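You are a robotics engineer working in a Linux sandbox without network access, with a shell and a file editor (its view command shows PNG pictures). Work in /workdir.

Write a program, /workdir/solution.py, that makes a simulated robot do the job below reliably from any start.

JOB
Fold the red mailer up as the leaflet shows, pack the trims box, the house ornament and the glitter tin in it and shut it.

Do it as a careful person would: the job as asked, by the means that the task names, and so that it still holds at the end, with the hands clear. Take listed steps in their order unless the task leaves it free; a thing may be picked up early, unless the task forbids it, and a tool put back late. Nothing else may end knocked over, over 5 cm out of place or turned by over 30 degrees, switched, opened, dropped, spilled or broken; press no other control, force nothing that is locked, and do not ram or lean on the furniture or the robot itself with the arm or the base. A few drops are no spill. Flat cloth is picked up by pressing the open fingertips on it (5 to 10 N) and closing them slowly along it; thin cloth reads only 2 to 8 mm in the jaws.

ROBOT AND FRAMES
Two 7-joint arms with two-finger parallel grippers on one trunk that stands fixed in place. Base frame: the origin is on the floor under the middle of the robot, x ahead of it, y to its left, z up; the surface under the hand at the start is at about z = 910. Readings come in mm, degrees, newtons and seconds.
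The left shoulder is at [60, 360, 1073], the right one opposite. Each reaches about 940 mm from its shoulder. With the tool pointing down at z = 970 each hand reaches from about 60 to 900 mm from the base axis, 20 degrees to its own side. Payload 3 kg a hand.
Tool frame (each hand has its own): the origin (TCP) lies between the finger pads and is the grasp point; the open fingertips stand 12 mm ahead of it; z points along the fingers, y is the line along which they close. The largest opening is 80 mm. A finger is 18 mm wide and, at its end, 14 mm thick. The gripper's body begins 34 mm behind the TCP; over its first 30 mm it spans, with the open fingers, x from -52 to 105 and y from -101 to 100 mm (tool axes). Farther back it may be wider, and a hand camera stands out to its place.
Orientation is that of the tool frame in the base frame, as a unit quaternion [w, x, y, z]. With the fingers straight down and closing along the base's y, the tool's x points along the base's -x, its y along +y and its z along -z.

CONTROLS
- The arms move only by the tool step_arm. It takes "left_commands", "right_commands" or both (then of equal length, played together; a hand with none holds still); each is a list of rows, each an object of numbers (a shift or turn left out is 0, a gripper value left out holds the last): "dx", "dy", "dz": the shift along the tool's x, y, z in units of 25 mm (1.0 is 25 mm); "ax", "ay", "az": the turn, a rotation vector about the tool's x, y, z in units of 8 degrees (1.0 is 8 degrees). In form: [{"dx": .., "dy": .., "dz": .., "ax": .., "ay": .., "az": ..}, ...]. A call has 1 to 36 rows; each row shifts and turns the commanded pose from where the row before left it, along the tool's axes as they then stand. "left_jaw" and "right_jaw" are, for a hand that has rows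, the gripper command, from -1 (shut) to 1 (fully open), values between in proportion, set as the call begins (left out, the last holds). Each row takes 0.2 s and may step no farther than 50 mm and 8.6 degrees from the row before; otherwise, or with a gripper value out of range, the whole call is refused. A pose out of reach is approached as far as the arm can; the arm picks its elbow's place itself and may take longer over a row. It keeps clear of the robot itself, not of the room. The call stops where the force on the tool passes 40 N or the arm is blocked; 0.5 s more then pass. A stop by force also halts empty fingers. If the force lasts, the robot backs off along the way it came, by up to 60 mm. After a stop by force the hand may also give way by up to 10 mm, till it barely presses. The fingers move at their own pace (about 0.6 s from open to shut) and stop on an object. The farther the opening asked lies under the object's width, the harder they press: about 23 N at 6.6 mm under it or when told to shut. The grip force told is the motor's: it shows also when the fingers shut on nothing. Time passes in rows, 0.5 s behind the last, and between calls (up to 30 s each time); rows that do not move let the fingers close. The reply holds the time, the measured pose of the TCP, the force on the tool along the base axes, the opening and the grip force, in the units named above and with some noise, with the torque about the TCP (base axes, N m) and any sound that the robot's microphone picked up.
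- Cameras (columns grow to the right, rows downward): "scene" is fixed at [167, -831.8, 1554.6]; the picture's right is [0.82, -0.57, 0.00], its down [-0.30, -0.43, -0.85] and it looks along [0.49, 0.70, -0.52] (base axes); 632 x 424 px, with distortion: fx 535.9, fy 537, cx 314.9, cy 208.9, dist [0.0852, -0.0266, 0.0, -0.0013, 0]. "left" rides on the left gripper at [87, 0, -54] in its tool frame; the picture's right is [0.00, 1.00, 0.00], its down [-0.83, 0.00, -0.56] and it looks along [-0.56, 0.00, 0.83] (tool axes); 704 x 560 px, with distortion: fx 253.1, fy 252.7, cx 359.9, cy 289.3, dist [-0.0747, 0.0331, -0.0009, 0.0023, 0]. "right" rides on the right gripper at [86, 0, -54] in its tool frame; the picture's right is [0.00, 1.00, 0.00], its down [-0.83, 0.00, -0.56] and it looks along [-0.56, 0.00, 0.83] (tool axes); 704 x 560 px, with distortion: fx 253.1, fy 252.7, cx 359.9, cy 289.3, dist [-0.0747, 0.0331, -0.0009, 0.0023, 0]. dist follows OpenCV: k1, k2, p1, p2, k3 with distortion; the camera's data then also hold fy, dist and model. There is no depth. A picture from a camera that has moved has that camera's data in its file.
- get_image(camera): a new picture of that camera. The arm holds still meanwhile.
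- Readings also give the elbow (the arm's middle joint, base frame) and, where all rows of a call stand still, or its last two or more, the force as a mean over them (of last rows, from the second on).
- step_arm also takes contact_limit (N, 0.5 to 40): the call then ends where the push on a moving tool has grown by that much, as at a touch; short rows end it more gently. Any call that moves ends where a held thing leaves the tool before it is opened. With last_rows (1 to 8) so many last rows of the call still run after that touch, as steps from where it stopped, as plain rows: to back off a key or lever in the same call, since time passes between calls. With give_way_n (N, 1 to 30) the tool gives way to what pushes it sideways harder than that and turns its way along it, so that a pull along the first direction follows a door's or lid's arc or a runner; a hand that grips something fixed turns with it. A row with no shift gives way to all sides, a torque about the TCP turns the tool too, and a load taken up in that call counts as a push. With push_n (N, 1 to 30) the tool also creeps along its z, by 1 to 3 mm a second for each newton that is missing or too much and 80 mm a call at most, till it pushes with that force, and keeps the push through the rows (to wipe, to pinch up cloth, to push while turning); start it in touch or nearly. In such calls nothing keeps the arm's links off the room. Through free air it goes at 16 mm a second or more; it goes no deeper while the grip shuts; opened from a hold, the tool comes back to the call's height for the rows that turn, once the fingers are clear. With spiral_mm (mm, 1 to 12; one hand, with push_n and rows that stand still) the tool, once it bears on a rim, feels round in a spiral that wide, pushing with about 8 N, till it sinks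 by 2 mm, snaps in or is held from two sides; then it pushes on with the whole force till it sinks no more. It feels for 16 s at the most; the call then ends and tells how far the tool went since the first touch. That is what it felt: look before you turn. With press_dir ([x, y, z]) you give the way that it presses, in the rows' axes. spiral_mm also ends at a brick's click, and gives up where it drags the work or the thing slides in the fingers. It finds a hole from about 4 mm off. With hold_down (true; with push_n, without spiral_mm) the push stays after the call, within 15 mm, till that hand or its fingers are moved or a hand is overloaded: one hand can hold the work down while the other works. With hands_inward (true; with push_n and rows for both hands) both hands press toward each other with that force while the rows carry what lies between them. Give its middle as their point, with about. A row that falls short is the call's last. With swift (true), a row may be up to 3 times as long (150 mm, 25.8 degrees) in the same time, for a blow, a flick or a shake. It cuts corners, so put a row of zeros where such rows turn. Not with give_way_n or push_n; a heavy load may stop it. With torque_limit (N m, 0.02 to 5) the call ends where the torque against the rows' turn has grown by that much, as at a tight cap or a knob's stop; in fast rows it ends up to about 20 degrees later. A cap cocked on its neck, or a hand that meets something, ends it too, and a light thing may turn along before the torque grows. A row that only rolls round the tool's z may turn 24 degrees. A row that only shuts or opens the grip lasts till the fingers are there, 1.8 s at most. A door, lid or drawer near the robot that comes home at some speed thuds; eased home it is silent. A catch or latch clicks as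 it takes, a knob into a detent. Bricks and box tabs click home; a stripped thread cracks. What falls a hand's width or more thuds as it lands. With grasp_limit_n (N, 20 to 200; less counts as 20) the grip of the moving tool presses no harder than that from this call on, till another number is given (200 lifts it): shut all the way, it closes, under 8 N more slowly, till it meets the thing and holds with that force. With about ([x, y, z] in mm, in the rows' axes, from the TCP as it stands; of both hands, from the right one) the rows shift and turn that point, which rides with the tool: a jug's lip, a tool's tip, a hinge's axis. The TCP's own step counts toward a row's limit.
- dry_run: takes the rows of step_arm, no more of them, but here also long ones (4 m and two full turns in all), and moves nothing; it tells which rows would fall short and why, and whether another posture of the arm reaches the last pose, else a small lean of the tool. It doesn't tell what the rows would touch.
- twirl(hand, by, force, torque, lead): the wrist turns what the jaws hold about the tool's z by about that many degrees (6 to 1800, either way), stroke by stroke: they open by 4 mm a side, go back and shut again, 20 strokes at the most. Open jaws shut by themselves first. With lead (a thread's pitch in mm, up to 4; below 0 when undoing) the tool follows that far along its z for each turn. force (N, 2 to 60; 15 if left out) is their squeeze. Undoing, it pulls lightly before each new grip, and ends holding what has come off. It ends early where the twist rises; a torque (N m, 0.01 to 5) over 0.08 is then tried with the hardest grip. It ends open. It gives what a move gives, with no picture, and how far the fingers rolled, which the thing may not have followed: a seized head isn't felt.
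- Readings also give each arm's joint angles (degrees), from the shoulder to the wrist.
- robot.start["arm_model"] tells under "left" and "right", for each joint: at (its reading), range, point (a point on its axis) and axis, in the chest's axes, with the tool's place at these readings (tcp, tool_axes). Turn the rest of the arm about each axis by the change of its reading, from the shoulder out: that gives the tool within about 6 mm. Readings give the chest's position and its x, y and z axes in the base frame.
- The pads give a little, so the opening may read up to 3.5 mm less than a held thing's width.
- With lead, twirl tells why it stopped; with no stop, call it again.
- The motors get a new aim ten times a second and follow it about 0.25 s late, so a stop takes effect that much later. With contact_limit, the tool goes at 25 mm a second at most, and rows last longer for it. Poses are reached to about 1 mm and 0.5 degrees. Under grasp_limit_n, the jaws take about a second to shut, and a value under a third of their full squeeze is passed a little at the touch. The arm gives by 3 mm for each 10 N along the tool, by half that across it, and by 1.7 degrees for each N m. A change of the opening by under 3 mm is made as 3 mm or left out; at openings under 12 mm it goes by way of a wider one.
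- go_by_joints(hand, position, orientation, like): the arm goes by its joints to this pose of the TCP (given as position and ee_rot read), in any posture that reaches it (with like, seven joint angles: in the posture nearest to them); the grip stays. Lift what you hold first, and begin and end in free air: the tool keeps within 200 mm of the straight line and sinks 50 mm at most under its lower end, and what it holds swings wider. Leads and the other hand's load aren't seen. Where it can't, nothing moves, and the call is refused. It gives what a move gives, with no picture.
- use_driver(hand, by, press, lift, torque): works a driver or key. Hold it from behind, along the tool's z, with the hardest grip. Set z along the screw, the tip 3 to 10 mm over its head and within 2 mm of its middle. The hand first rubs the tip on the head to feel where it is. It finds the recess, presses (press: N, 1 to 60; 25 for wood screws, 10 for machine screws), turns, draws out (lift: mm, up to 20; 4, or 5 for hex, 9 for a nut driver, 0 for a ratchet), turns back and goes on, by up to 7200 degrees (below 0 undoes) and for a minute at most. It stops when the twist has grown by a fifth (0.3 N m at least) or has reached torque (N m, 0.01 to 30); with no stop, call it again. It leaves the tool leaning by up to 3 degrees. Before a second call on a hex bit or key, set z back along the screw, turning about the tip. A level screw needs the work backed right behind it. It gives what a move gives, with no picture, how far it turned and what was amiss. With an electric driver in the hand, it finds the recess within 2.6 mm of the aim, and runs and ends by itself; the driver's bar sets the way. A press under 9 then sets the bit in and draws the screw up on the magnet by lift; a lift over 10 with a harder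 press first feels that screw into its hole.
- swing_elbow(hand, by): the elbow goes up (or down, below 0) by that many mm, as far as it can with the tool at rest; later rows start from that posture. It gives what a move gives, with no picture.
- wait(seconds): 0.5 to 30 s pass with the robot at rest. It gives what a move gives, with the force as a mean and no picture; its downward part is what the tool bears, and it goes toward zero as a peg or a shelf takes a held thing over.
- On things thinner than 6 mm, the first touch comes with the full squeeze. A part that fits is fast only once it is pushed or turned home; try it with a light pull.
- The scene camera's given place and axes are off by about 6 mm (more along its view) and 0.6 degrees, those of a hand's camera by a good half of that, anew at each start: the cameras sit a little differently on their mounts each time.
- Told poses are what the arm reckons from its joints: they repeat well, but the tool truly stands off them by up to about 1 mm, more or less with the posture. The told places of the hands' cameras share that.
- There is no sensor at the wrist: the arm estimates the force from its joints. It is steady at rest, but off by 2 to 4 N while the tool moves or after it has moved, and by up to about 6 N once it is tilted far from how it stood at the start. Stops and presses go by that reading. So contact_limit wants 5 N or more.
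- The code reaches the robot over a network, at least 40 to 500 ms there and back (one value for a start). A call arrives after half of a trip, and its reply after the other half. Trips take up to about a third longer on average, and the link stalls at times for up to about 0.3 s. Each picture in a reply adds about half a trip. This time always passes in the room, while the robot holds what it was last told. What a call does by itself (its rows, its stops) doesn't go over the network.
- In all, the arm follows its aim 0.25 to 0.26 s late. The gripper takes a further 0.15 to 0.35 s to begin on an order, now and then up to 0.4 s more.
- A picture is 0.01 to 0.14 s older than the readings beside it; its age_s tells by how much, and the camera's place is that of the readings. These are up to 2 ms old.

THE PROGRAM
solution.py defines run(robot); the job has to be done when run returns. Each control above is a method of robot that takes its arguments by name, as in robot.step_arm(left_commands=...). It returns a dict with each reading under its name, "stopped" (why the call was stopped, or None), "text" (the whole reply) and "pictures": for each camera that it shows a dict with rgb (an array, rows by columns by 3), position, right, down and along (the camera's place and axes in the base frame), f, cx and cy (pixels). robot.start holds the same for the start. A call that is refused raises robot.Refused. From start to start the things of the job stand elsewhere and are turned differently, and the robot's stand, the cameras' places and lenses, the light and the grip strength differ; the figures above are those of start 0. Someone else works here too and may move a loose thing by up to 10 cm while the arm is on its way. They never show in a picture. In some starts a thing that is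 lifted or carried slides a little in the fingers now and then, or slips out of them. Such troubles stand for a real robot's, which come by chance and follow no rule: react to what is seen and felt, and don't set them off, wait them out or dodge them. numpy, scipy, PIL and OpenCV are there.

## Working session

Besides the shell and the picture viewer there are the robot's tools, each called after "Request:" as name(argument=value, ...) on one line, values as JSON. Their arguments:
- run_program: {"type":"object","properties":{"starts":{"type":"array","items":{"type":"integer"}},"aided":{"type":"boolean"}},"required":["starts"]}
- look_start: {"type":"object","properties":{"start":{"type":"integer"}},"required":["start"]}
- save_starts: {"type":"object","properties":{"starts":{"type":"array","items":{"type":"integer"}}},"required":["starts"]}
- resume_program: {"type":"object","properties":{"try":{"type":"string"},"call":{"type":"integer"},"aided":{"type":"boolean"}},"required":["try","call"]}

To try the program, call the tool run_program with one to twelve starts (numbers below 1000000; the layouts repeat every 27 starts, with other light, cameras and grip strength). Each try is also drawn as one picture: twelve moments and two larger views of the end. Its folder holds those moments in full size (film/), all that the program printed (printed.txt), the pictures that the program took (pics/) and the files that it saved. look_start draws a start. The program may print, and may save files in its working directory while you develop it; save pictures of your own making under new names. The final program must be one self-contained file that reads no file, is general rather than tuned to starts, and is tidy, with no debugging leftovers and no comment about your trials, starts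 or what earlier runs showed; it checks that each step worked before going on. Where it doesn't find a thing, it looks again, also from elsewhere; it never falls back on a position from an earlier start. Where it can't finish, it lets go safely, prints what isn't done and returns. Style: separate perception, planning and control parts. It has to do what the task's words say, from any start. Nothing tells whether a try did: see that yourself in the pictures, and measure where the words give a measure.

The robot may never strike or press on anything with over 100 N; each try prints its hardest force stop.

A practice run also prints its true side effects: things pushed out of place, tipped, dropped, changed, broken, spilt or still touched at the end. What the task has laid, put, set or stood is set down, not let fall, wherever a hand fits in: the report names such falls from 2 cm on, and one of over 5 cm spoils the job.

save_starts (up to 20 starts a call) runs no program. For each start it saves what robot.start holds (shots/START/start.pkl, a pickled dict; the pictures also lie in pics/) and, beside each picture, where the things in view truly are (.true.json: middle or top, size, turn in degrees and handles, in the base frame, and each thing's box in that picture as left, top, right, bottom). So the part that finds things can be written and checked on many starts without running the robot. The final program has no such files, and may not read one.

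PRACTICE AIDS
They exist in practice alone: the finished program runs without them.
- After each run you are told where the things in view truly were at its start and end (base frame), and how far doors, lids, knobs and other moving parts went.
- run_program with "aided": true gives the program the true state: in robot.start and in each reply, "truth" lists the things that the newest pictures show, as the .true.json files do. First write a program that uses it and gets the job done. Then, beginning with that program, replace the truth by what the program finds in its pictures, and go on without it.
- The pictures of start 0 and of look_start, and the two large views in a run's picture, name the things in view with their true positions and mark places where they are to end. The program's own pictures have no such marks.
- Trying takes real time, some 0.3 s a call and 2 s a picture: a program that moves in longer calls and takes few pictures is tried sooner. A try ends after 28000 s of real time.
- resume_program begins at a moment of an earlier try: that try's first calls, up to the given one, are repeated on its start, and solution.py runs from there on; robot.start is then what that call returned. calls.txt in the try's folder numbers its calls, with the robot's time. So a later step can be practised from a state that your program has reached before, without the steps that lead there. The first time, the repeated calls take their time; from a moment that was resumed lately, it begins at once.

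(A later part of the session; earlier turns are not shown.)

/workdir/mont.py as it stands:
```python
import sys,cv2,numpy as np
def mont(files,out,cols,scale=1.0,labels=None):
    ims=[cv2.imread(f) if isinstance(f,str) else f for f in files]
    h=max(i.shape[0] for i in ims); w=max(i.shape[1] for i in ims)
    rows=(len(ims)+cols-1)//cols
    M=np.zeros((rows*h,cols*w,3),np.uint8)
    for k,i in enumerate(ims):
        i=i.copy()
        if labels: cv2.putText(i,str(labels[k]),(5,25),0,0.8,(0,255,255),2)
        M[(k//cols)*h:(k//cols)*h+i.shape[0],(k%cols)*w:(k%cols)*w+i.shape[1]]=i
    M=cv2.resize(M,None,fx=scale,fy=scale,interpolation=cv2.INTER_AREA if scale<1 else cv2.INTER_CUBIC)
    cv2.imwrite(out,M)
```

View /workdir/view/a.png

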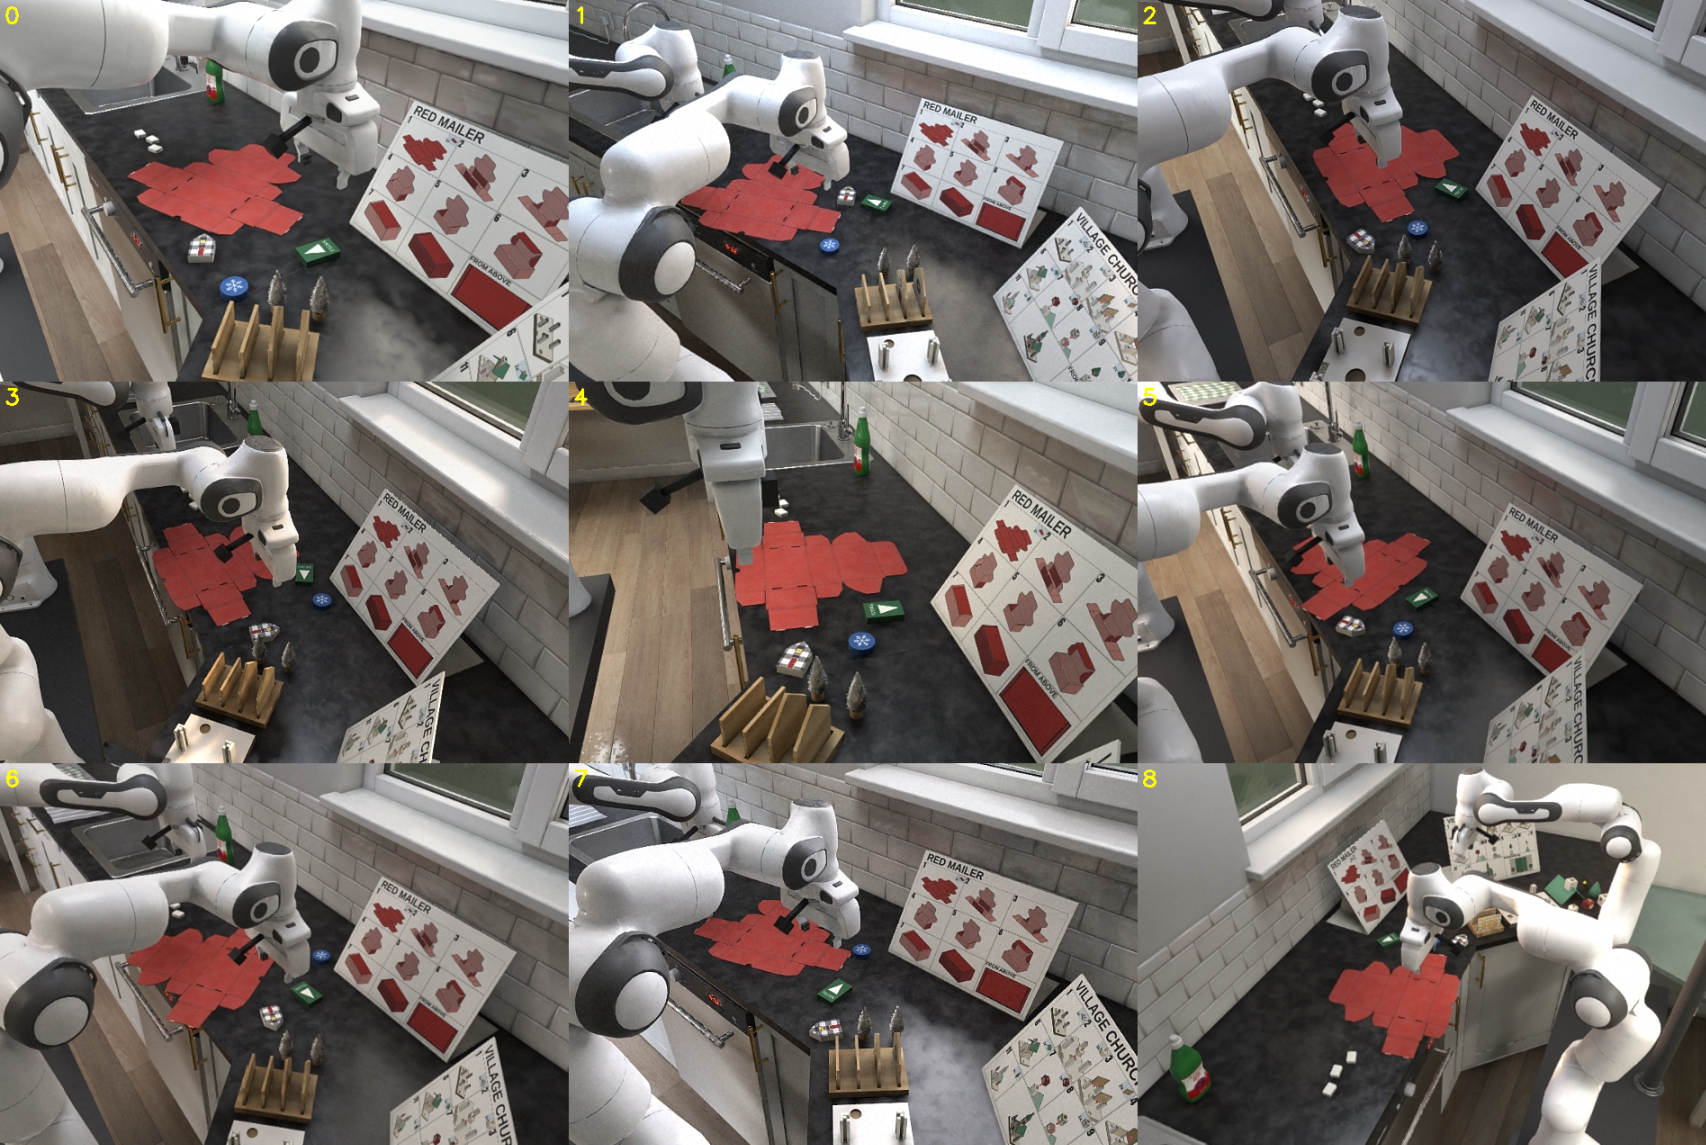

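View /workdir/view/b.png

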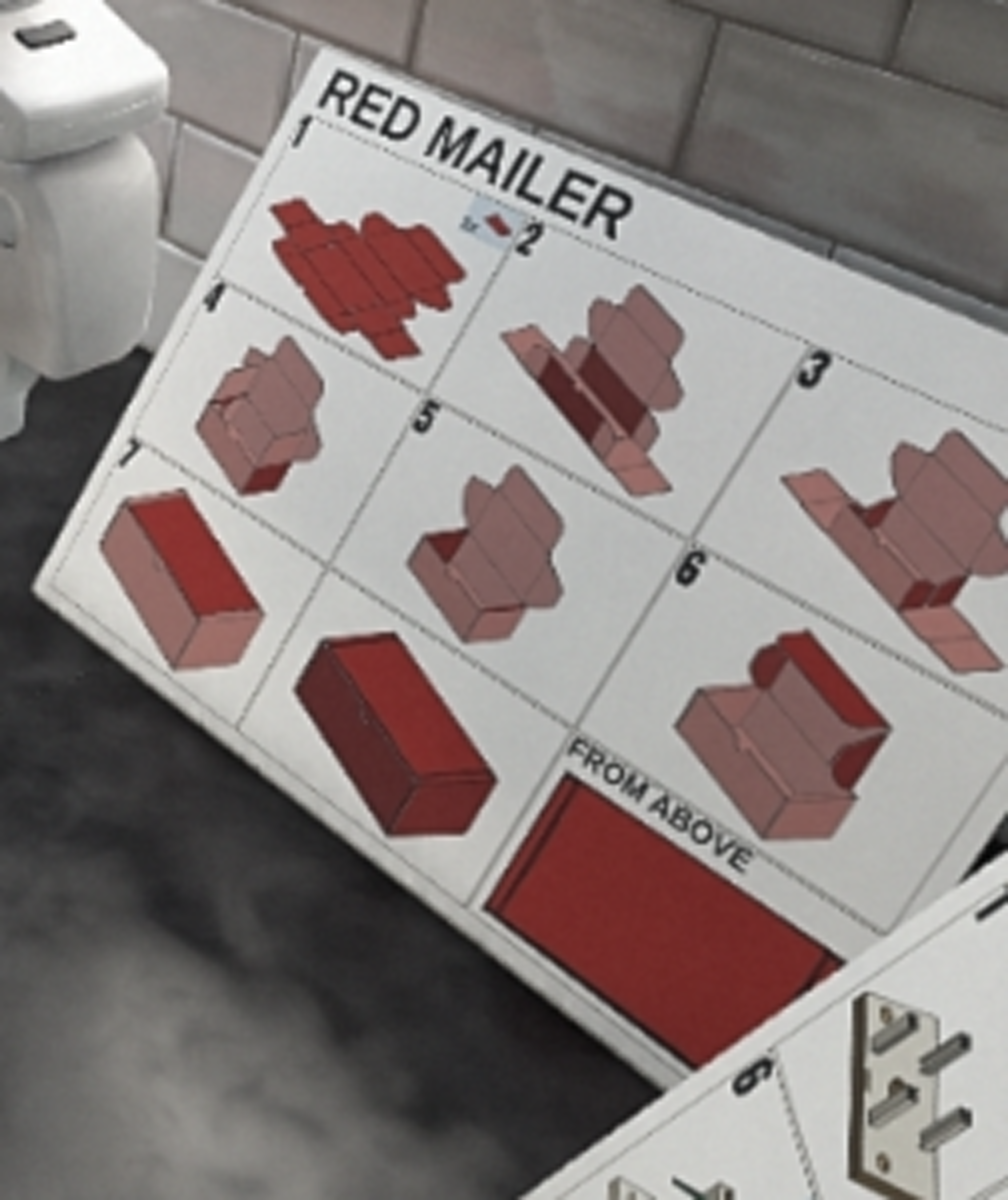

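```bash
cd /workdir; python3 -c "
from mont import *
mont([f'shots/{i}/pics/000_scene.png' for i in range(9,27)],'view/a.png',4,0.72,list(range(9,27)))
mont([f'shots/{i}/pics/000_left.png' for i in range(0,27)],'view/b.png',6,0.45,list(range(0,27)))
"
python3 - <<'E'
import json
for s in [0,5,15,22]:
    T={}
    for c in ['scene','left','right']:
        for t in json.load(open(f'/workdir/shots/{s}/pics/000_{c}.true.json'))['things']: T[t['name']]=t
    print(s)
    for n,t in T.items():
        t.pop('box',None); print('  ',t)
E
```

```text
0
   {'name': 'red mailer', 'centre': [593.0, 109.0, 911.0], 'size': [196.0, 108.0, 3.0], 'yaw': -66.0, 'tilt': 0, 'foot_top_z': [910.0, 913.0]}
   {'name': 'trims box', 'centre': [669.0, -227.0, 919.0], 'size': [50.0, 80.0, 18.0], 'yaw': 82.0, 'tilt': 0, 'foot_top_z': [910.0, 928.0]}
   {'name': 'red mailer inside', 'top': [596.0, 110.0, 913.0], 'size': [152.0, 81.0], 'yaw': -66.0}
   {'name': 'house ornament', 'centre': [480.0, -78.0, 919.0], 'size': [50.0, 75.0, 18.0], 'yaw': -33.0, 'tilt': 0, 'foot_top_z': [910.0, 928.0]}
   {'name': 'glitter tin', 'centre': [473.0, -224.0, 919.0], 'size': [52.0, 52.0, 18.0], 'yaw': 100.0, 'tilt': 0, 'foot_top_z': [910.0, 928.0]}
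   {'name': 'snowy tree', 'centre': [515.0, -307.0, 957.0], 'size': [36.0, 36.0, 95.0], 'yaw': -90.0, 'tilt': 0, 'foot_top_z': [910.0, 1005.0]}
   {'name': 'blue window gable', 'centre': [481.0, -430.0, 975.0], 'size': [88.0, 6.0, 118.0], 'yaw': -135.0, 'tilt': 0, 'foot_top_z': [916.0, 1034.0]}
   {'name': 'red door gable', 'centre': [452.0, -400.0, 975.0], 'size': [88.0, 6.0, 118.0], 'yaw': -135.0, 'tilt': 0, 'foot_top_z': [916.0, 1034.0]}
   {'name': 'red mailer left back ear', 'centre': [624.0, 252.0, 911.0], 'handles': [[614.0, 267.0, 911.0]], 'moves': 'turns', 'axis': [0.92, 0.4, 0.0], 'pivot': [636.0, 231.0, 911.0], 'now': 0.0, 'shut_open': [90.0, 0.0]}
   {'name': 'red mailer left lid wing', 'centre': [707.0, 281.0, 911.0], 'handles': [[706.0, 309.0, 911.0]], 'moves': 'turns', 'axis': [0.92, 0.4, 0.0], 'pivot': [716.0, 258.0, 911.0], 'now': 0.0, 'shut_open': [90.0, 0.0]}
   {'name': 'red mailer left outer wall', 'centre': [540.0, 230.0, 911.0], 'moves': 'turns', 'axis': [0.92, 0.4, 0.0], 'pivot': [553.0, 199.0, 911.0], 'now': -0.0, 'shut_open': [90.0, 0.0]}
   {'name': 'window wall', 'centre': [422.0, -370.0, 949.0], 'size': [96.0, 6.0, 66.0], 'yaw': -135.0, 'tilt': 0, 'foot_top_z': [916.0, 982.0]}
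   {'name': 'red mailer left wall top', 'centre': [524.0, 264.0, 911.0], 'moves': 'turns', 'axis': [0.92, 0.4, 0.0], 'pivot': [526.0, 261.0, 911.0], 'now': 0.0, 'shut_open': [90.0, 0.0]}
   {'name': 'red mailer back wall', 'centre': [674.0, 144.0, 911.0], 'moves': 'turns', 'axis': [0.4, -0.92, 0.0], 'pivot': [642.0, 131.0, 911.0], 'now': -0.0, 'shut_open': [90.0, 0.0]}
   {'name': 'red mailer lid', 'centre': [753.0, 179.0, 911.0], 'moves': 'turns', 'axis': [0.4, -0.92, 0.0], 'pivot': [705.0, 158.0, 911.0], 'now': -0.0, 'shut_open': [90.0, 0.0]}
5
   {'name': 'red mailer', 'centre': [684.0, 62.0, 911.0], 'size': [196.0, 108.0, 3.0], 'yaw': 21.0, 'tilt': 0, 'foot_top_z': [910.0, 913.0]}
   {'name': 'trims box', 'centre': [745.0, -137.0, 919.0], 'size': [50.0, 80.0, 18.0], 'yaw': 99.0, 'tilt': 0, 'foot_top_z': [910.0, 928.0]}
   {'name': 'red mailer inside', 'top': [683.0, 66.0, 913.0], 'size': [152.0, 81.0], 'yaw': 21.0}
   {'name': 'house ornament', 'centre': [531.0, -139.0, 919.0], 'size': [50.0, 75.0, 18.0], 'yaw': -147.0, 'tilt': 0, 'foot_top_z': [910.0, 928.0]}
   {'name': 'glitter tin', 'centre': [637.0, -220.0, 919.0], 'size': [52.0, 52.0, 18.0], 'yaw': 6.0, 'tilt': 0, 'foot_top_z': [910.0, 928.0]}
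   {'name': 'window wall', 'centre': [472.0, -370.0, 949.0], 'size': [96.0, 6.0, 66.0], 'yaw': -135.0, 'tilt': 0, 'foot_top_z': [916.0, 982.0]}
   {'name': 'snowy tree', 'centre': [618.0, -360.0, 957.0], 'size': [36.0, 36.0, 95.0], 'yaw': -90.0, 'tilt': 0, 'foot_top_z': [910.0, 1005.0]}
   {'name': 'red door gable', 'centre': [502.0, -400.0, 975.0], 'size': [88.0, 6.0, 118.0], 'yaw': -135.0, 'tilt': 0, 'foot_top_z': [916.0, 1034.0]}
   {'name': 'red mailer left lid wing', 'centre': [517.0, 185.0, 911.0], 'handles': [[489.0, 185.0, 911.0]], 'moves': 'turns', 'axis': [-0.36, 0.93, 0.0], 'pivot': [541.0, 193.0, 911.0], 'now': 0.0, 'shut_open': [90.0, 0.0]}
   {'name': 'red mailer left back ear', 'centre': [542.0, 101.0, 911.0], 'handles': [[527.0, 91.0, 911.0]], 'moves': 'turns', 'axis': [-0.36, 0.93, 0.0], 'pivot': [564.0, 111.0, 911.0], 'now': 0.0, 'shut_open': [90.0, 0.0]}
   {'name': 'red mailer lid', 'centre': [622.0, 225.0, 911.0], 'moves': 'turns', 'axis': [0.93, 0.36, 0.0], 'pivot': [640.0, 176.0, 911.0], 'now': -0.0, 'shut_open': [90.0, 0.0]}
   {'name': 'blue window gable', 'centre': [531.0, -430.0, 975.0], 'size': [88.0, 6.0, 118.0], 'yaw': -135.0, 'tilt': 0, 'foot_top_z': [916.0, 1034.0]}
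   {'name': 'red mailer back wall', 'centre': [653.0, 145.0, 911.0], 'moves': 'turns', 'axis': [0.93, 0.36, 0.0], 'pivot': [665.0, 113.0, 911.0], 'now': -0.0, 'shut_open': [90.0, 0.0]}
   {'name': 'wall holder', 'centre': [487.0, -385.0, 919.0], 'size': [116.0, 165.0, 18.0], 'yaw': -135.0, 'tilt': 0, 'foot_top_z': [910.0, 928.0]}
15
   {'name': 'red mailer', 'centre': [728.0, 101.0, 911.0], 'size': [196.0, 108.0, 3.0], 'yaw': 65.0, 'tilt': 0, 'foot_top_z': [910.0, 913.0]}
   {'name': 'trims box', 'centre': [853.0, -226.0, 919.0], 'size': [50.0, 80.0, 18.0], 'yaw': -95.0, 'tilt': 0, 'foot_top_z': [910.0, 928.0]}
   {'name': 'red mailer inside', 'top': [724.0, 103.0, 913.0], 'size': [152.0, 81.0], 'yaw': 65.0}
   {'name': 'house ornament', 'centre': [662.0, -224.0, 919.0], 'size': [50.0, 75.0, 18.0], 'yaw': 85.0, 'tilt': 0, 'foot_top_z': [910.0, 928.0]}
   {'name': 'glitter tin', 'centre': [771.0, -134.0, 919.0], 'size': [52.0, 52.0, 18.0], 'yaw': 156.0, 'tilt': 0, 'foot_top_z': [910.0, 928.0]}
   {'name': 'red door gable', 'centre': [602.0, -400.0, 975.0], 'size': [88.0, 6.0, 118.0], 'yaw': -135.0, 'tilt': 0, 'foot_top_z': [916.0, 1034.0]}
   {'name': 'window wall', 'centre': [542.0, -340.0, 949.0], 'size': [96.0, 6.0, 66.0], 'yaw': -135.0, 'tilt': 0, 'foot_top_z': [916.0, 982.0]}
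   {'name': 'blue window gable', 'centre': [631.0, -429.0, 975.0], 'size': [88.0, 6.0, 118.0], 'yaw': -135.0, 'tilt': 0, 'foot_top_z': [916.0, 1034.0]}
   {'name': 'wall holder', 'centre': [587.0, -385.0, 919.0], 'size': [116.0, 165.0, 18.0], 'yaw': -135.0, 'tilt': 0, 'foot_top_z': [910.0, 928.0]}
   {'name': 'snowy tree', 'centre': [718.0, -360.0, 957.0], 'size': [36.0, 36.0, 95.0], 'yaw': -90.0, 'tilt': 0, 'foot_top_z': [910.0, 1005.0]}
   {'name': 'red mailer lid', 'centre': [570.0, 175.0, 911.0], 'moves': 'turns', 'axis': [0.43, 0.9, 0.0], 'pivot': [618.0, 153.0, 911.0], 'now': -0.0, 'shut_open': [90.0, 0.0]}
   {'name': 'church base', 'centre': [438.0, -533.0, 951.0], 'size': [240.0, 150.0, 82.0], 'yaw': -135.0, 'tilt': 0, 'foot_top_z': [910.0, 992.0]}
   {'name': 'red mailer tuck flap', 'centre': [495.0, 210.0, 911.0], 'handles': [[475.0, 220.0, 911.0]], 'moves': 'turns', 'axis': [0.43, 0.9, 0.0], 'pivot': [523.0, 197.0, 911.0], 'now': -0.0, 'shut_open': [90.0, 0.0]}
   {'name': 'red mailer left lid wing', 'centre': [523.0, 74.0, 911.0], 'handles': [[503.0, 54.0, 911.0]], 'moves': 'turns', 'axis': [-0.9, 0.43, 0.0], 'pivot': [535.0, 96.0, 911.0], 'now': 0.0, 'shut_open': [90.0, 0.0]}
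22
   {'name': 'red mailer', 'centre': [647.0, -16.0, 911.0], 'size': [196.0, 108.0, 3.0], 'yaw': 2.0, 'tilt': 0, 'foot_top_z': [910.0, 913.0]}
   {'name': 'trims box', 'centre': [730.0, -216.0, 919.0], 'size': [50.0, 80.0, 18.0], 'yaw': 93.0, 'tilt': 0, 'foot_top_z': [910.0, 928.0]}
   {'name': 'red mailer inside', 'top': [647.0, -12.0, 913.0], 'size': [152.0, 81.0], 'yaw': 2.0}
   {'name': 'house ornament', 'centre': [531.0, -289.0, 919.0], 'size': [50.0, 75.0, 18.0], 'yaw': -9.0, 'tilt': 0, 'foot_top_z': [910.0, 928.0]}
   {'name': 'glitter tin', 'centre': [609.0, -327.0, 919.0], 'size': [52.0, 52.0, 18.0], 'yaw': -101.0, 'tilt': 0, 'foot_top_z': [910.0, 928.0]}
   {'name': 'window wall', 'centre': [472.0, -470.0, 949.0], 'size': [96.0, 6.0, 66.0], 'yaw': -135.0, 'tilt': 0, 'foot_top_z': [916.0, 982.0]}
   {'name': 'red mailer left back ear', 'centre': [525.0, 67.0, 911.0], 'handles': [[508.0, 63.0, 911.0]], 'moves': 'turns', 'axis': [-0.03, 1.0, 0.0], 'pivot': [549.0, 70.0, 911.0], 'now': 0.0, 'shut_open': [90.0, 0.0]}
   {'name': 'red mailer back wall', 'centre': [644.0, 72.0, 911.0], 'moves': 'turns', 'axis': [1.0, 0.03, 0.0], 'pivot': [645.0, 38.0, 911.0], 'now': -0.0, 'shut_open': [90.0, 0.0]}
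   {'name': 'red mailer left outer wall', 'centre': [515.0, -20.0, 911.0], 'moves': 'turns', 'axis': [-0.03, 1.0, 0.0], 'pivot': [549.0, -19.0, 911.0], 'now': -0.0, 'shut_open': [90.0, 0.0]}
   {'name': 'red mailer left lid wing', 'centre': [529.0, 155.0, 911.0], 'handles': [[503.0, 164.0, 911.0]], 'moves': 'turns', 'axis': [-0.03, 1.0, 0.0], 'pivot': [554.0, 154.0, 911.0], 'now': 0.0, 'shut_open': [90.0, 0.0]}
   {'name': 'red mailer left wall top', 'centre': [477.0, -21.0, 911.0], 'moves': 'turns', 'axis': [-0.03, 1.0, 0.0], 'pivot': [481.0, -21.0, 911.0], 'now': -0.0, 'shut_open': [90.0, 0.0]}
   {'name': 'red mailer lid', 'centre': [641.0, 159.0, 911.0], 'moves': 'turns', 'axis': [1.0, 0.03, 0.0], 'pivot': [643.0, 106.0, 911.0], 'now': -0.0, 'shut_open': [90.0, 0.0]}
   {'name': 'red door gable', 'centre': [502.0, -500.0, 975.0], 'size': [88.0, 6.0, 118.0], 'yaw': -135.0, 'tilt': 0, 'foot_top_z': [916.0, 1034.0]}
   {'name': 'snowy tree', 'centre': [565.0, -407.0, 957.0], 'size': [36.0, 36.0, 95.0], 'yaw': -90.0, 'tilt': 0, 'foot_top_z': [910.0, 1005.0]}
   {'name': 'red mailer left inner wall', 'centre': [441.0, -22.0, 911.0], 'handles': [[415.0, -23.0, 911.0]], 'moves': 'turns', 'axis': [-0.03, 1.0, 0.0], 'pivot': [474.0, -21.0, 911.0], 'now': -0.0, 'shut_open': [90.0, 0.0]}
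```

View /workdir/view/a.png

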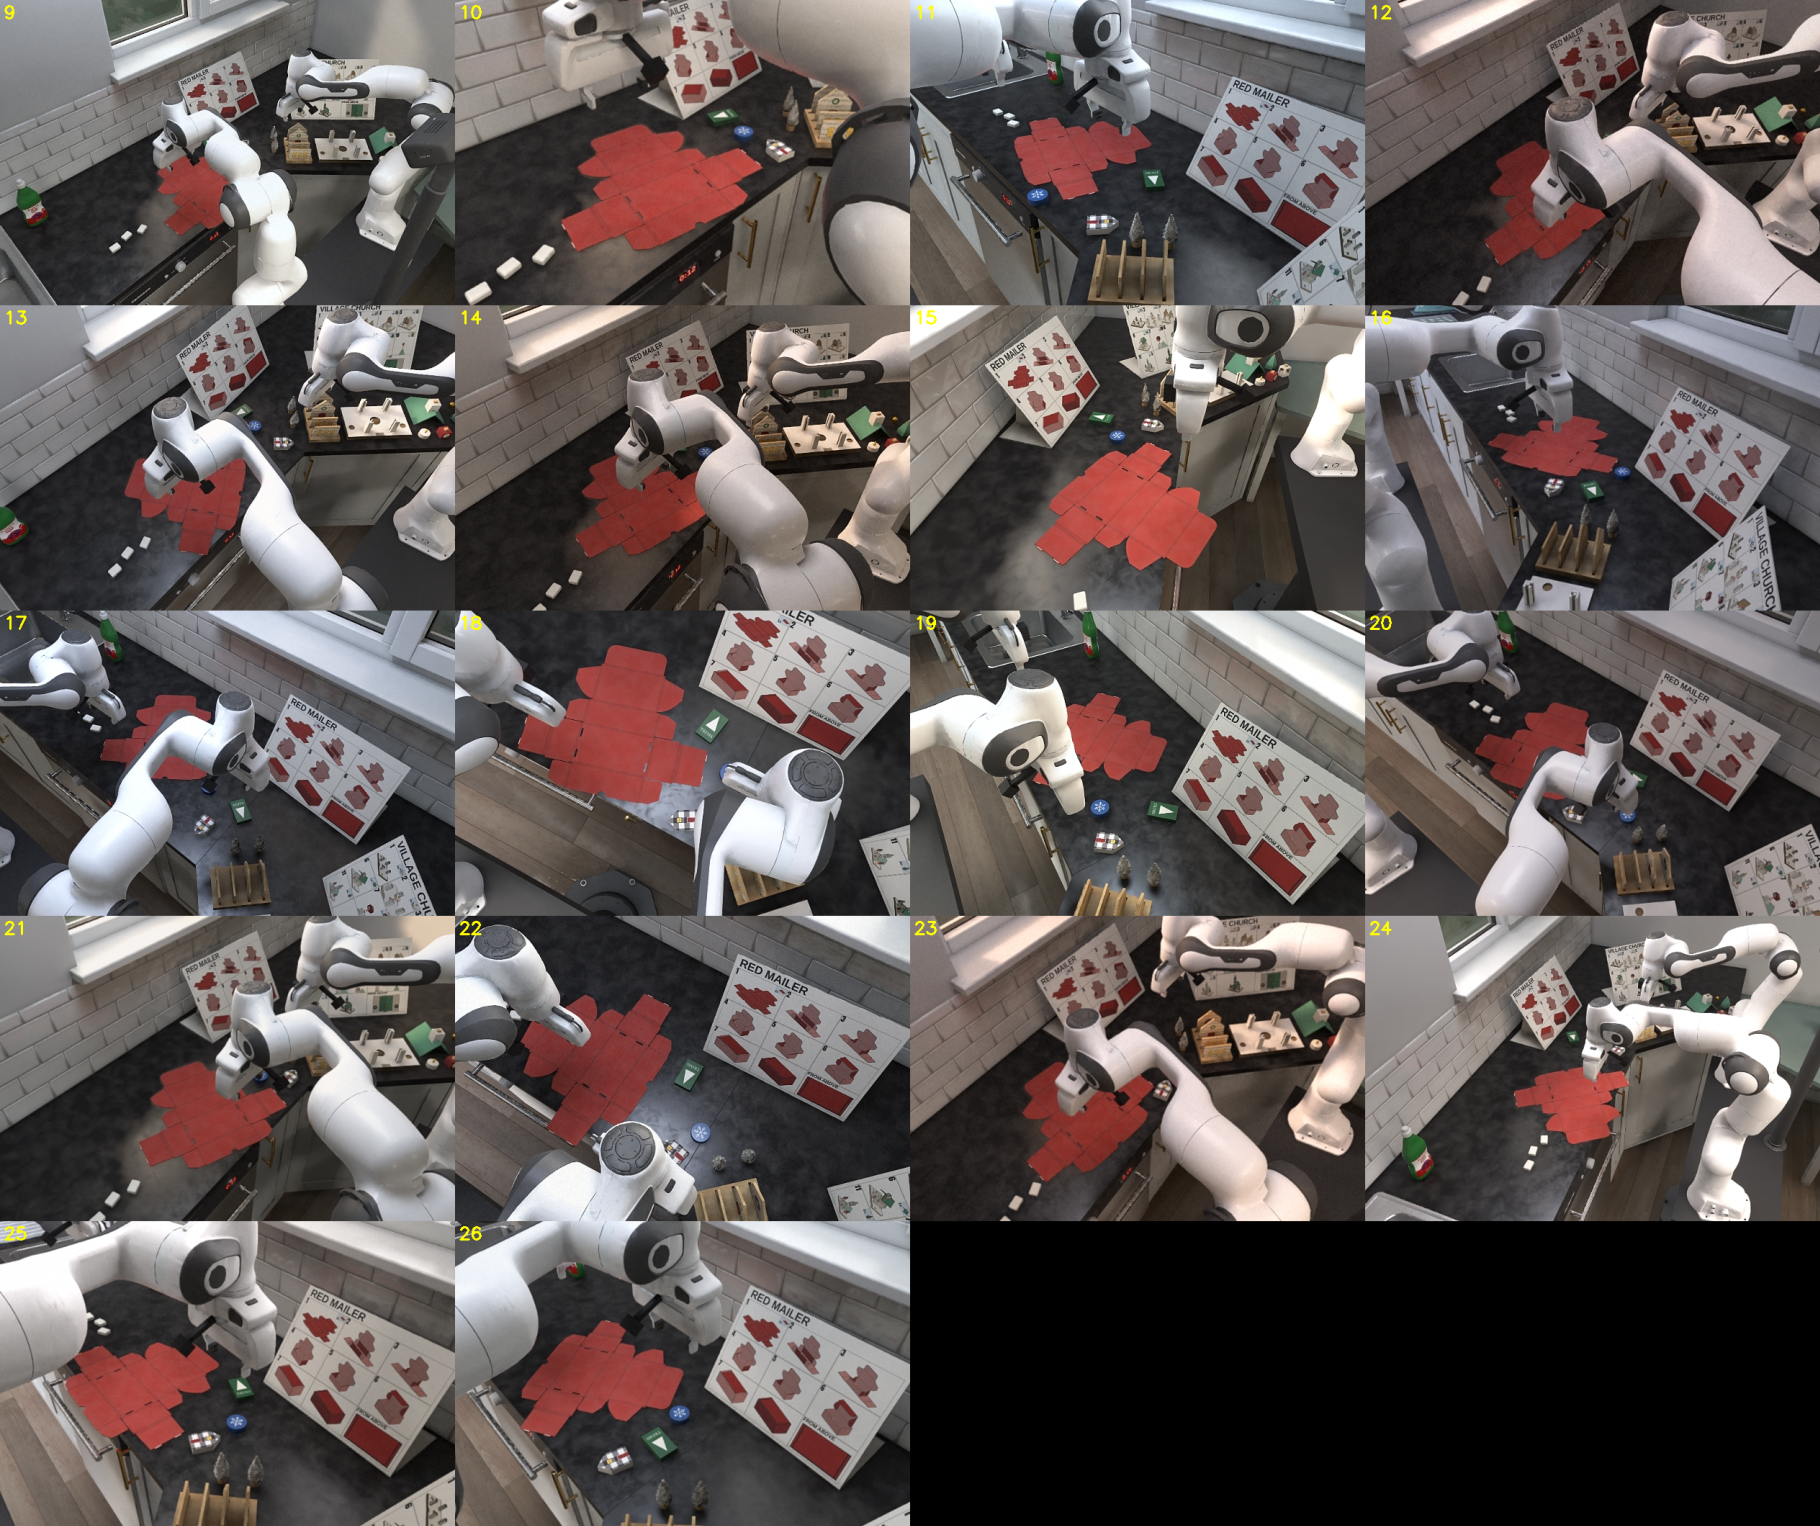

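View /workdir/view/b.png

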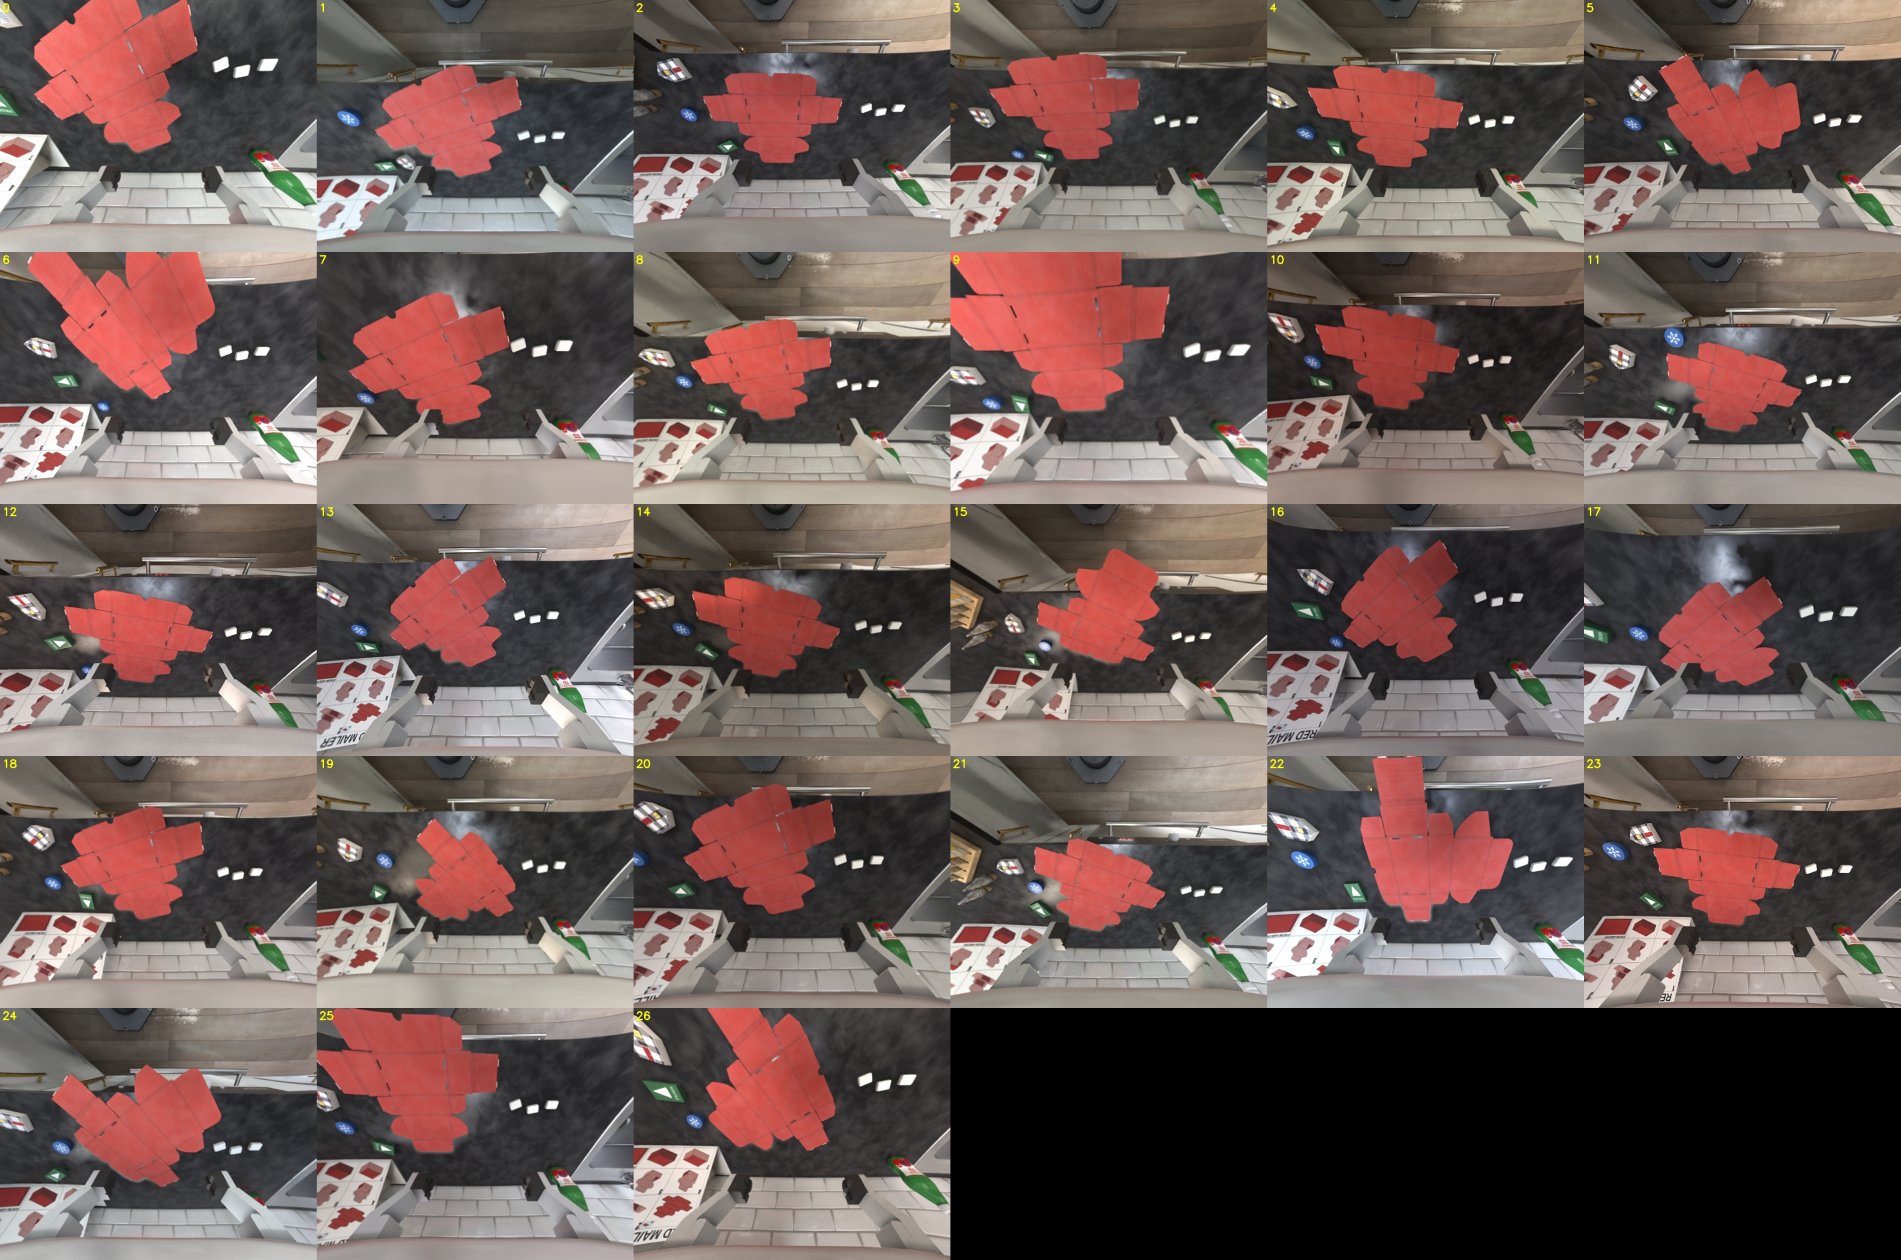

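```bash
cd /workdir; cat > solution.py <<'E'
import numpy as np, time, json, pickle, os, sys
from scipy.spatial.transform import Rotation as Rot
def q2R(q): return Rot.from_quat([q[1],q[2],q[3],q[0]]).as_matrix()
def rows_to(p0,R0,p1,R1,step=40,ang=7.5):
    rv=Rot.from_matrix(R0.T@R1).as_rotvec()
    n=int(max(1,np.ceil(np.linalg.norm(p1-p0)/step),np.ceil(np.degrees(np.linalg.norm(rv))/ang)))
    rows=[];R=R0
    for i in range(n):
        d=R.T@((p1-p0)/n)/25; a=np.degrees(rv/n)/8
        rows.append(dict(dx=d[0],dy=d[1],dz=d[2],ax=a[0],ay=a[1],az=a[2]))
        R=R@Rot.from_rotvec(rv/n).as_matrix()
    return rows
def run(robot):
    print(os.getcwd(), [a for a in dir(robot) if not a.startswith('_')])
    s=robot.start
    print(s.keys()); print(s['truth'])
    def mv(h,p,R):
        nonlocal s
        rows=rows_to(np.array(s[h+'_position']),q2R(s[h+'_ee_rot']),np.array(p,float),R)
        t=time.time()
        s=robot.step_arm(**{h+'_commands':rows})
        print(h,p,'->',s[h+'_position'],s[h+'_ee_rot'],s['stopped'],s['t'],list(s['pictures'].keys()),time.time()-t)
    D=np.diag([-1.,1,-1])
    Ry=lambda a:Rot.from_euler('y',a,degrees=True).as_matrix()
    Rz=lambda a:Rot.from_euler('z',a,degrees=True).as_matrix()
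    mv('left',[640,130,1200],Ry(25)@D)
    print(s['text']); print(s.keys())
    r=robot.get_image(camera='left'); print(r.keys()); print(r['text']); print(r.get('truth'))
    mv('left',[560,110,1020],Rz(24)@Ry(25)@D)
    r=robot.get_image(camera='left')
    mv('left',[720,180,1020],Rz(24)@Ry(25)@D)
    r=robot.get_image(camera='left')
    mv('left',[600,250,1000],Rz(24)@Ry(25)@D)
    r=robot.get_image(camera='left')
    mv('right',[750,-330,1120],Rz(-10)@Ry(-25)@D)
    r=robot.get_image(camera='right')
    mv('left',[600,300,1200],D)
    r=robot.get_image(camera='scene'); print(r.get('truth'))
E
```

```text
(no output)
```

Request:
run_program(starts=[0], aided=true)

```text
start 0: the program ran to its end; ended at 15 s after 12 calls; force stops 0; side effects: none; picture: runs/003_start0/film.png
truly, at the start (base frame, mm): red mailer middle [593.0, 109.0, 911.0], turned -66.0 degrees; trims box middle [669.0, -227.0, 919.0], turned 82.0 degrees; red mailer inside top [596.0, 110.0, 913.0], turned -66.0 degrees; house ornament middle [480.0, -78.0, 919.0], turned -33.0 degrees; glitter tin middle [473.0, -224.0, 919.0], turned 100.0 degrees; snowy tree middle [568.0, -360.0, 957.0], turned -90.0 degrees; snowy tree middle [515.0, -307.0, 957.0], turned -90.0 degrees; blue window gable middle [481.0, -430.0, 975.0], turned -135.0 degrees; red door gable middle [452.0, -400.0, 975.0], turned -135.0 degrees; red mailer left back ear middle [624.0, 252.0, 911.0], turned to 0.0 degrees (shut 90.0, open 0.0); red mailer left lid wing middle [707.0, 281.0, 911.0], turned to 0.0 degrees (shut 90.0, open 0.0); red mailer left outer wall middle [540.0, 230.0, 911.0], turned to -0.0 degrees (shut 90.0, open 0.0); window wall middle [422.0, -370.0, 949.0],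 turned -135.0 degrees; red mailer left wall top middle [524.0, 264.0, 911.0], turned to 0.0 degrees (shut 90.0, open 0.0); red mailer back wall middle [674.0, 144.0, 911.0], turned to -0.0 degrees (shut 90.0, open 0.0); red mailer lid middle [753.0, 179.0, 911.0], turned to -0.0 degrees (shut 90.0, open 0.0)
truly, at the end (base frame, mm): red mailer middle [593.0, 109.0, 911.0], turned -66.0 degrees; trims box middle [669.0, -227.0, 919.0], turned 82.0 degrees; red mailer inside top [596.0, 110.0, 913.0], turned -66.0 degrees; house ornament middle [480.0, -78.0, 919.0], turned -33.0 degrees; glitter tin middle [473.0, -224.0, 919.0], turned 100.0 degrees; leaflet middle [886.0, -391.0, 1043.0], turned -92.0 degrees; snowy tree middle [568.0, -360.0, 957.0], turned -90.0 degrees; red mailer left back ear middle [624.0, 252.0, 911.0], turned to 0.0 degrees (shut 90.0, open 0.0); red mailer left wall top middle [524.0, 264.0, 911.0], turned to 0.0 degrees (shut 90.0, open 0.0); red mailer left inner wall middle [510.0, 298.0, 911.0], turned to 0.0 degrees (shut 90.0, open 0.0); red mailer left outer wall middle [540.0, 230.0, 911.0], turned to -0.0 degrees (shut 90.0, open 0.0); snowy tree middle [515.0, -307.0, 957.0], turned -90.0 degrees; dishwasher tablet middle [570.0, 410.0, 917.0], turned -66.0 degrees; red mailer left lid wing middle [707.0, 281.0, 911.0], turned to 0.0 degrees (shut 90.0, open 0.0); blue window gable middle [481.0, -430.0, 975.0], turned -135.0 degrees; dishwasher tablet middle [585.0, 470.0, 917.0], turned -78.0 degrees
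truly, parts that move: red mailer left back ear turns from 90 (shut) to 0 (open) degrees: 0 at the start, 0 to 0 on the way, 0 at the end; red mailer left lid wing turns from 90 (shut) to 0 (open) degrees: 0 at the start, 0 to 0 on the way, 0 at the end; red mailer left outer wall turns from 90 (shut) to 0 (open) degrees: -0 at the start, -0 to -0 on the way, -0 at the end; red mailer left wall top turns from 90 (shut) to 0 (open) degrees: 0 at the start, 0 to 0 on the way, 0 at the end; red mailer back wall turns from 90 (shut) to 0 (open) degrees: -0 at the start, -0 to -0 on the way, -0 at the end; red mailer lid turns from 90 (shut) to 0 (open) degrees: -0 at the start, -0 to -0 on the way, -0 at the end; red mailer right back ear turns from 90 (shut) to 0 (open) degrees: 0 at the start, 0 to 0 on the way, 0 at the end; red mailer front wall turns from 90 (shut) to 0 (open) degrees: 0 at the start, 0 to 0 on the way, 0 at the end
08.0, 3.0], 'yaw': -66.0, 'tilt': 0, 'foot_top_z': [910.0, 913.0]}, {'name': 'trims box', 'centre': [669.0, -227.0, 919.0], 'size': [50.0, 80.0, 18.0], 'yaw': 82.0, 'tilt': 0, 'foot_top_z': [910.0, 928.0]}, {'name': 'red mailer inside', 'top': [596.0, 110.0, 913.0], 'size': [152.0, 81.0], 'yaw': -66.0}, {'name': 'house ornament', 'centre': [480.0, -78.0, 919.0], 'size': [50.0, 75.0, 18.0], 'yaw': -33.0, 'tilt': 0, 'foot_top_z': [910.0, 928.0]}, {'name': 'glitter tin', 'centre': [473.0, -224.0, 919.0], 'size': [52.0, 52.0, 18.0], 'yaw': 100.0, 'tilt': 0, 'foot_top_z': [910.0, 928.0]}, {'name': 'leaflet', 'centre': [886.0, -391.0, 1043.0], 'size': [420.0, 193.0, 265.0], 'yaw': -92.0, 'tilt': 0, 'foot_top_z': [910.0, 1175.0]}, {'name': 'snowy tree', 'centre': [568.0, -360.0, 957.0], 'size': [36.0, 36.0, 95.0], 'yaw': -90.0, 'tilt': 0, 'foot_top_z':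 [910.0, 1005.0]}, {'name': 'red mailer left back ear', 'centre': [624.0, 252.0, 911.0], 'handles': [[614.0, 267.0, 911.0]], 'moves': 'turns', 'axis': [0.92, 0.4, 0.0], 'pivot': [636.0, 231.0, 911.0], 'now': 0.0, 'shut_open': [90.0, 0.0]}, {'name': 'red mailer left wall top', 'centre': [524.0, 264.0, 911.0], 'moves': 'turns', 'axis': [0.92, 0.4, 0.0], 'pivot': [526.0, 261.0, 911.0], 'now': 0.0, 'shut_open': [90.0, 0.0]}, {'name': 'red mailer left inner wall', 'centre': [510.0, 298.0, 911.0], 'handles': [[499.0, 322.0, 911.0]], 'moves': 'turns', 'axis': [0.92, 0.4, 0.0], 'pivot': [523.0, 267.0, 911.0], 'now': 0.0, 'shut_open': [90.0, 0.0]}, {'name': 'red mailer left outer wall', 'centre': [540.0, 230.0, 911.0], 'moves': 'turns', 'axis': [0.92, 0.4, 0.0], 'pivot': [553.0, 199.0, 911.0], 'now': -0.0, 'shut_open': [90.0, 0.0]}, {'name': 'snowy tree', 'centre': [515.0, -307.0, 957.0], 'size': [36.0, 36.0, 95.0], 'yaw': -90.0, 'tilt': 0, 'foot_top_z': [910.0, 1005.0]}, {'name': 'dishwasher tablet', 'centre': [570.0, 410.0, 917.0], 'size': [36.0, 26.0, 14.0], 'yaw': -66.0, 'tilt': 0, 'foot_top_z': [910.0, 924.0]}, {'name': 'red mailer left lid wing', 'centre': [707.0, 281.0, 911.0], 'handles': [[706.0, 309.0, 911.0]], 'moves': 'turns', 'axis': [0.92, 0.4, 0.0], 'pivot': [716.0, 258.0, 911.0], 'now': 0.0, 'shut_open': [90.0, 0.0]}, {'name': 'blue window gable', 'centre': [481.0, -430.0, 975.0], 'size': [88.0, 6.0, 118.0], 'yaw': -135.0, 'tilt': 0, 'foot_top_z': [916.0, 1034.0]}, {'name': 'dishwasher tablet', 'centre': [585.0, 470.0, 917.0], 'size': [36.0, 26.0, 14.0], 'yaw': -78.0, 'tilt': 0, 'foot_top_z': [910.0, 924.0]}]
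```

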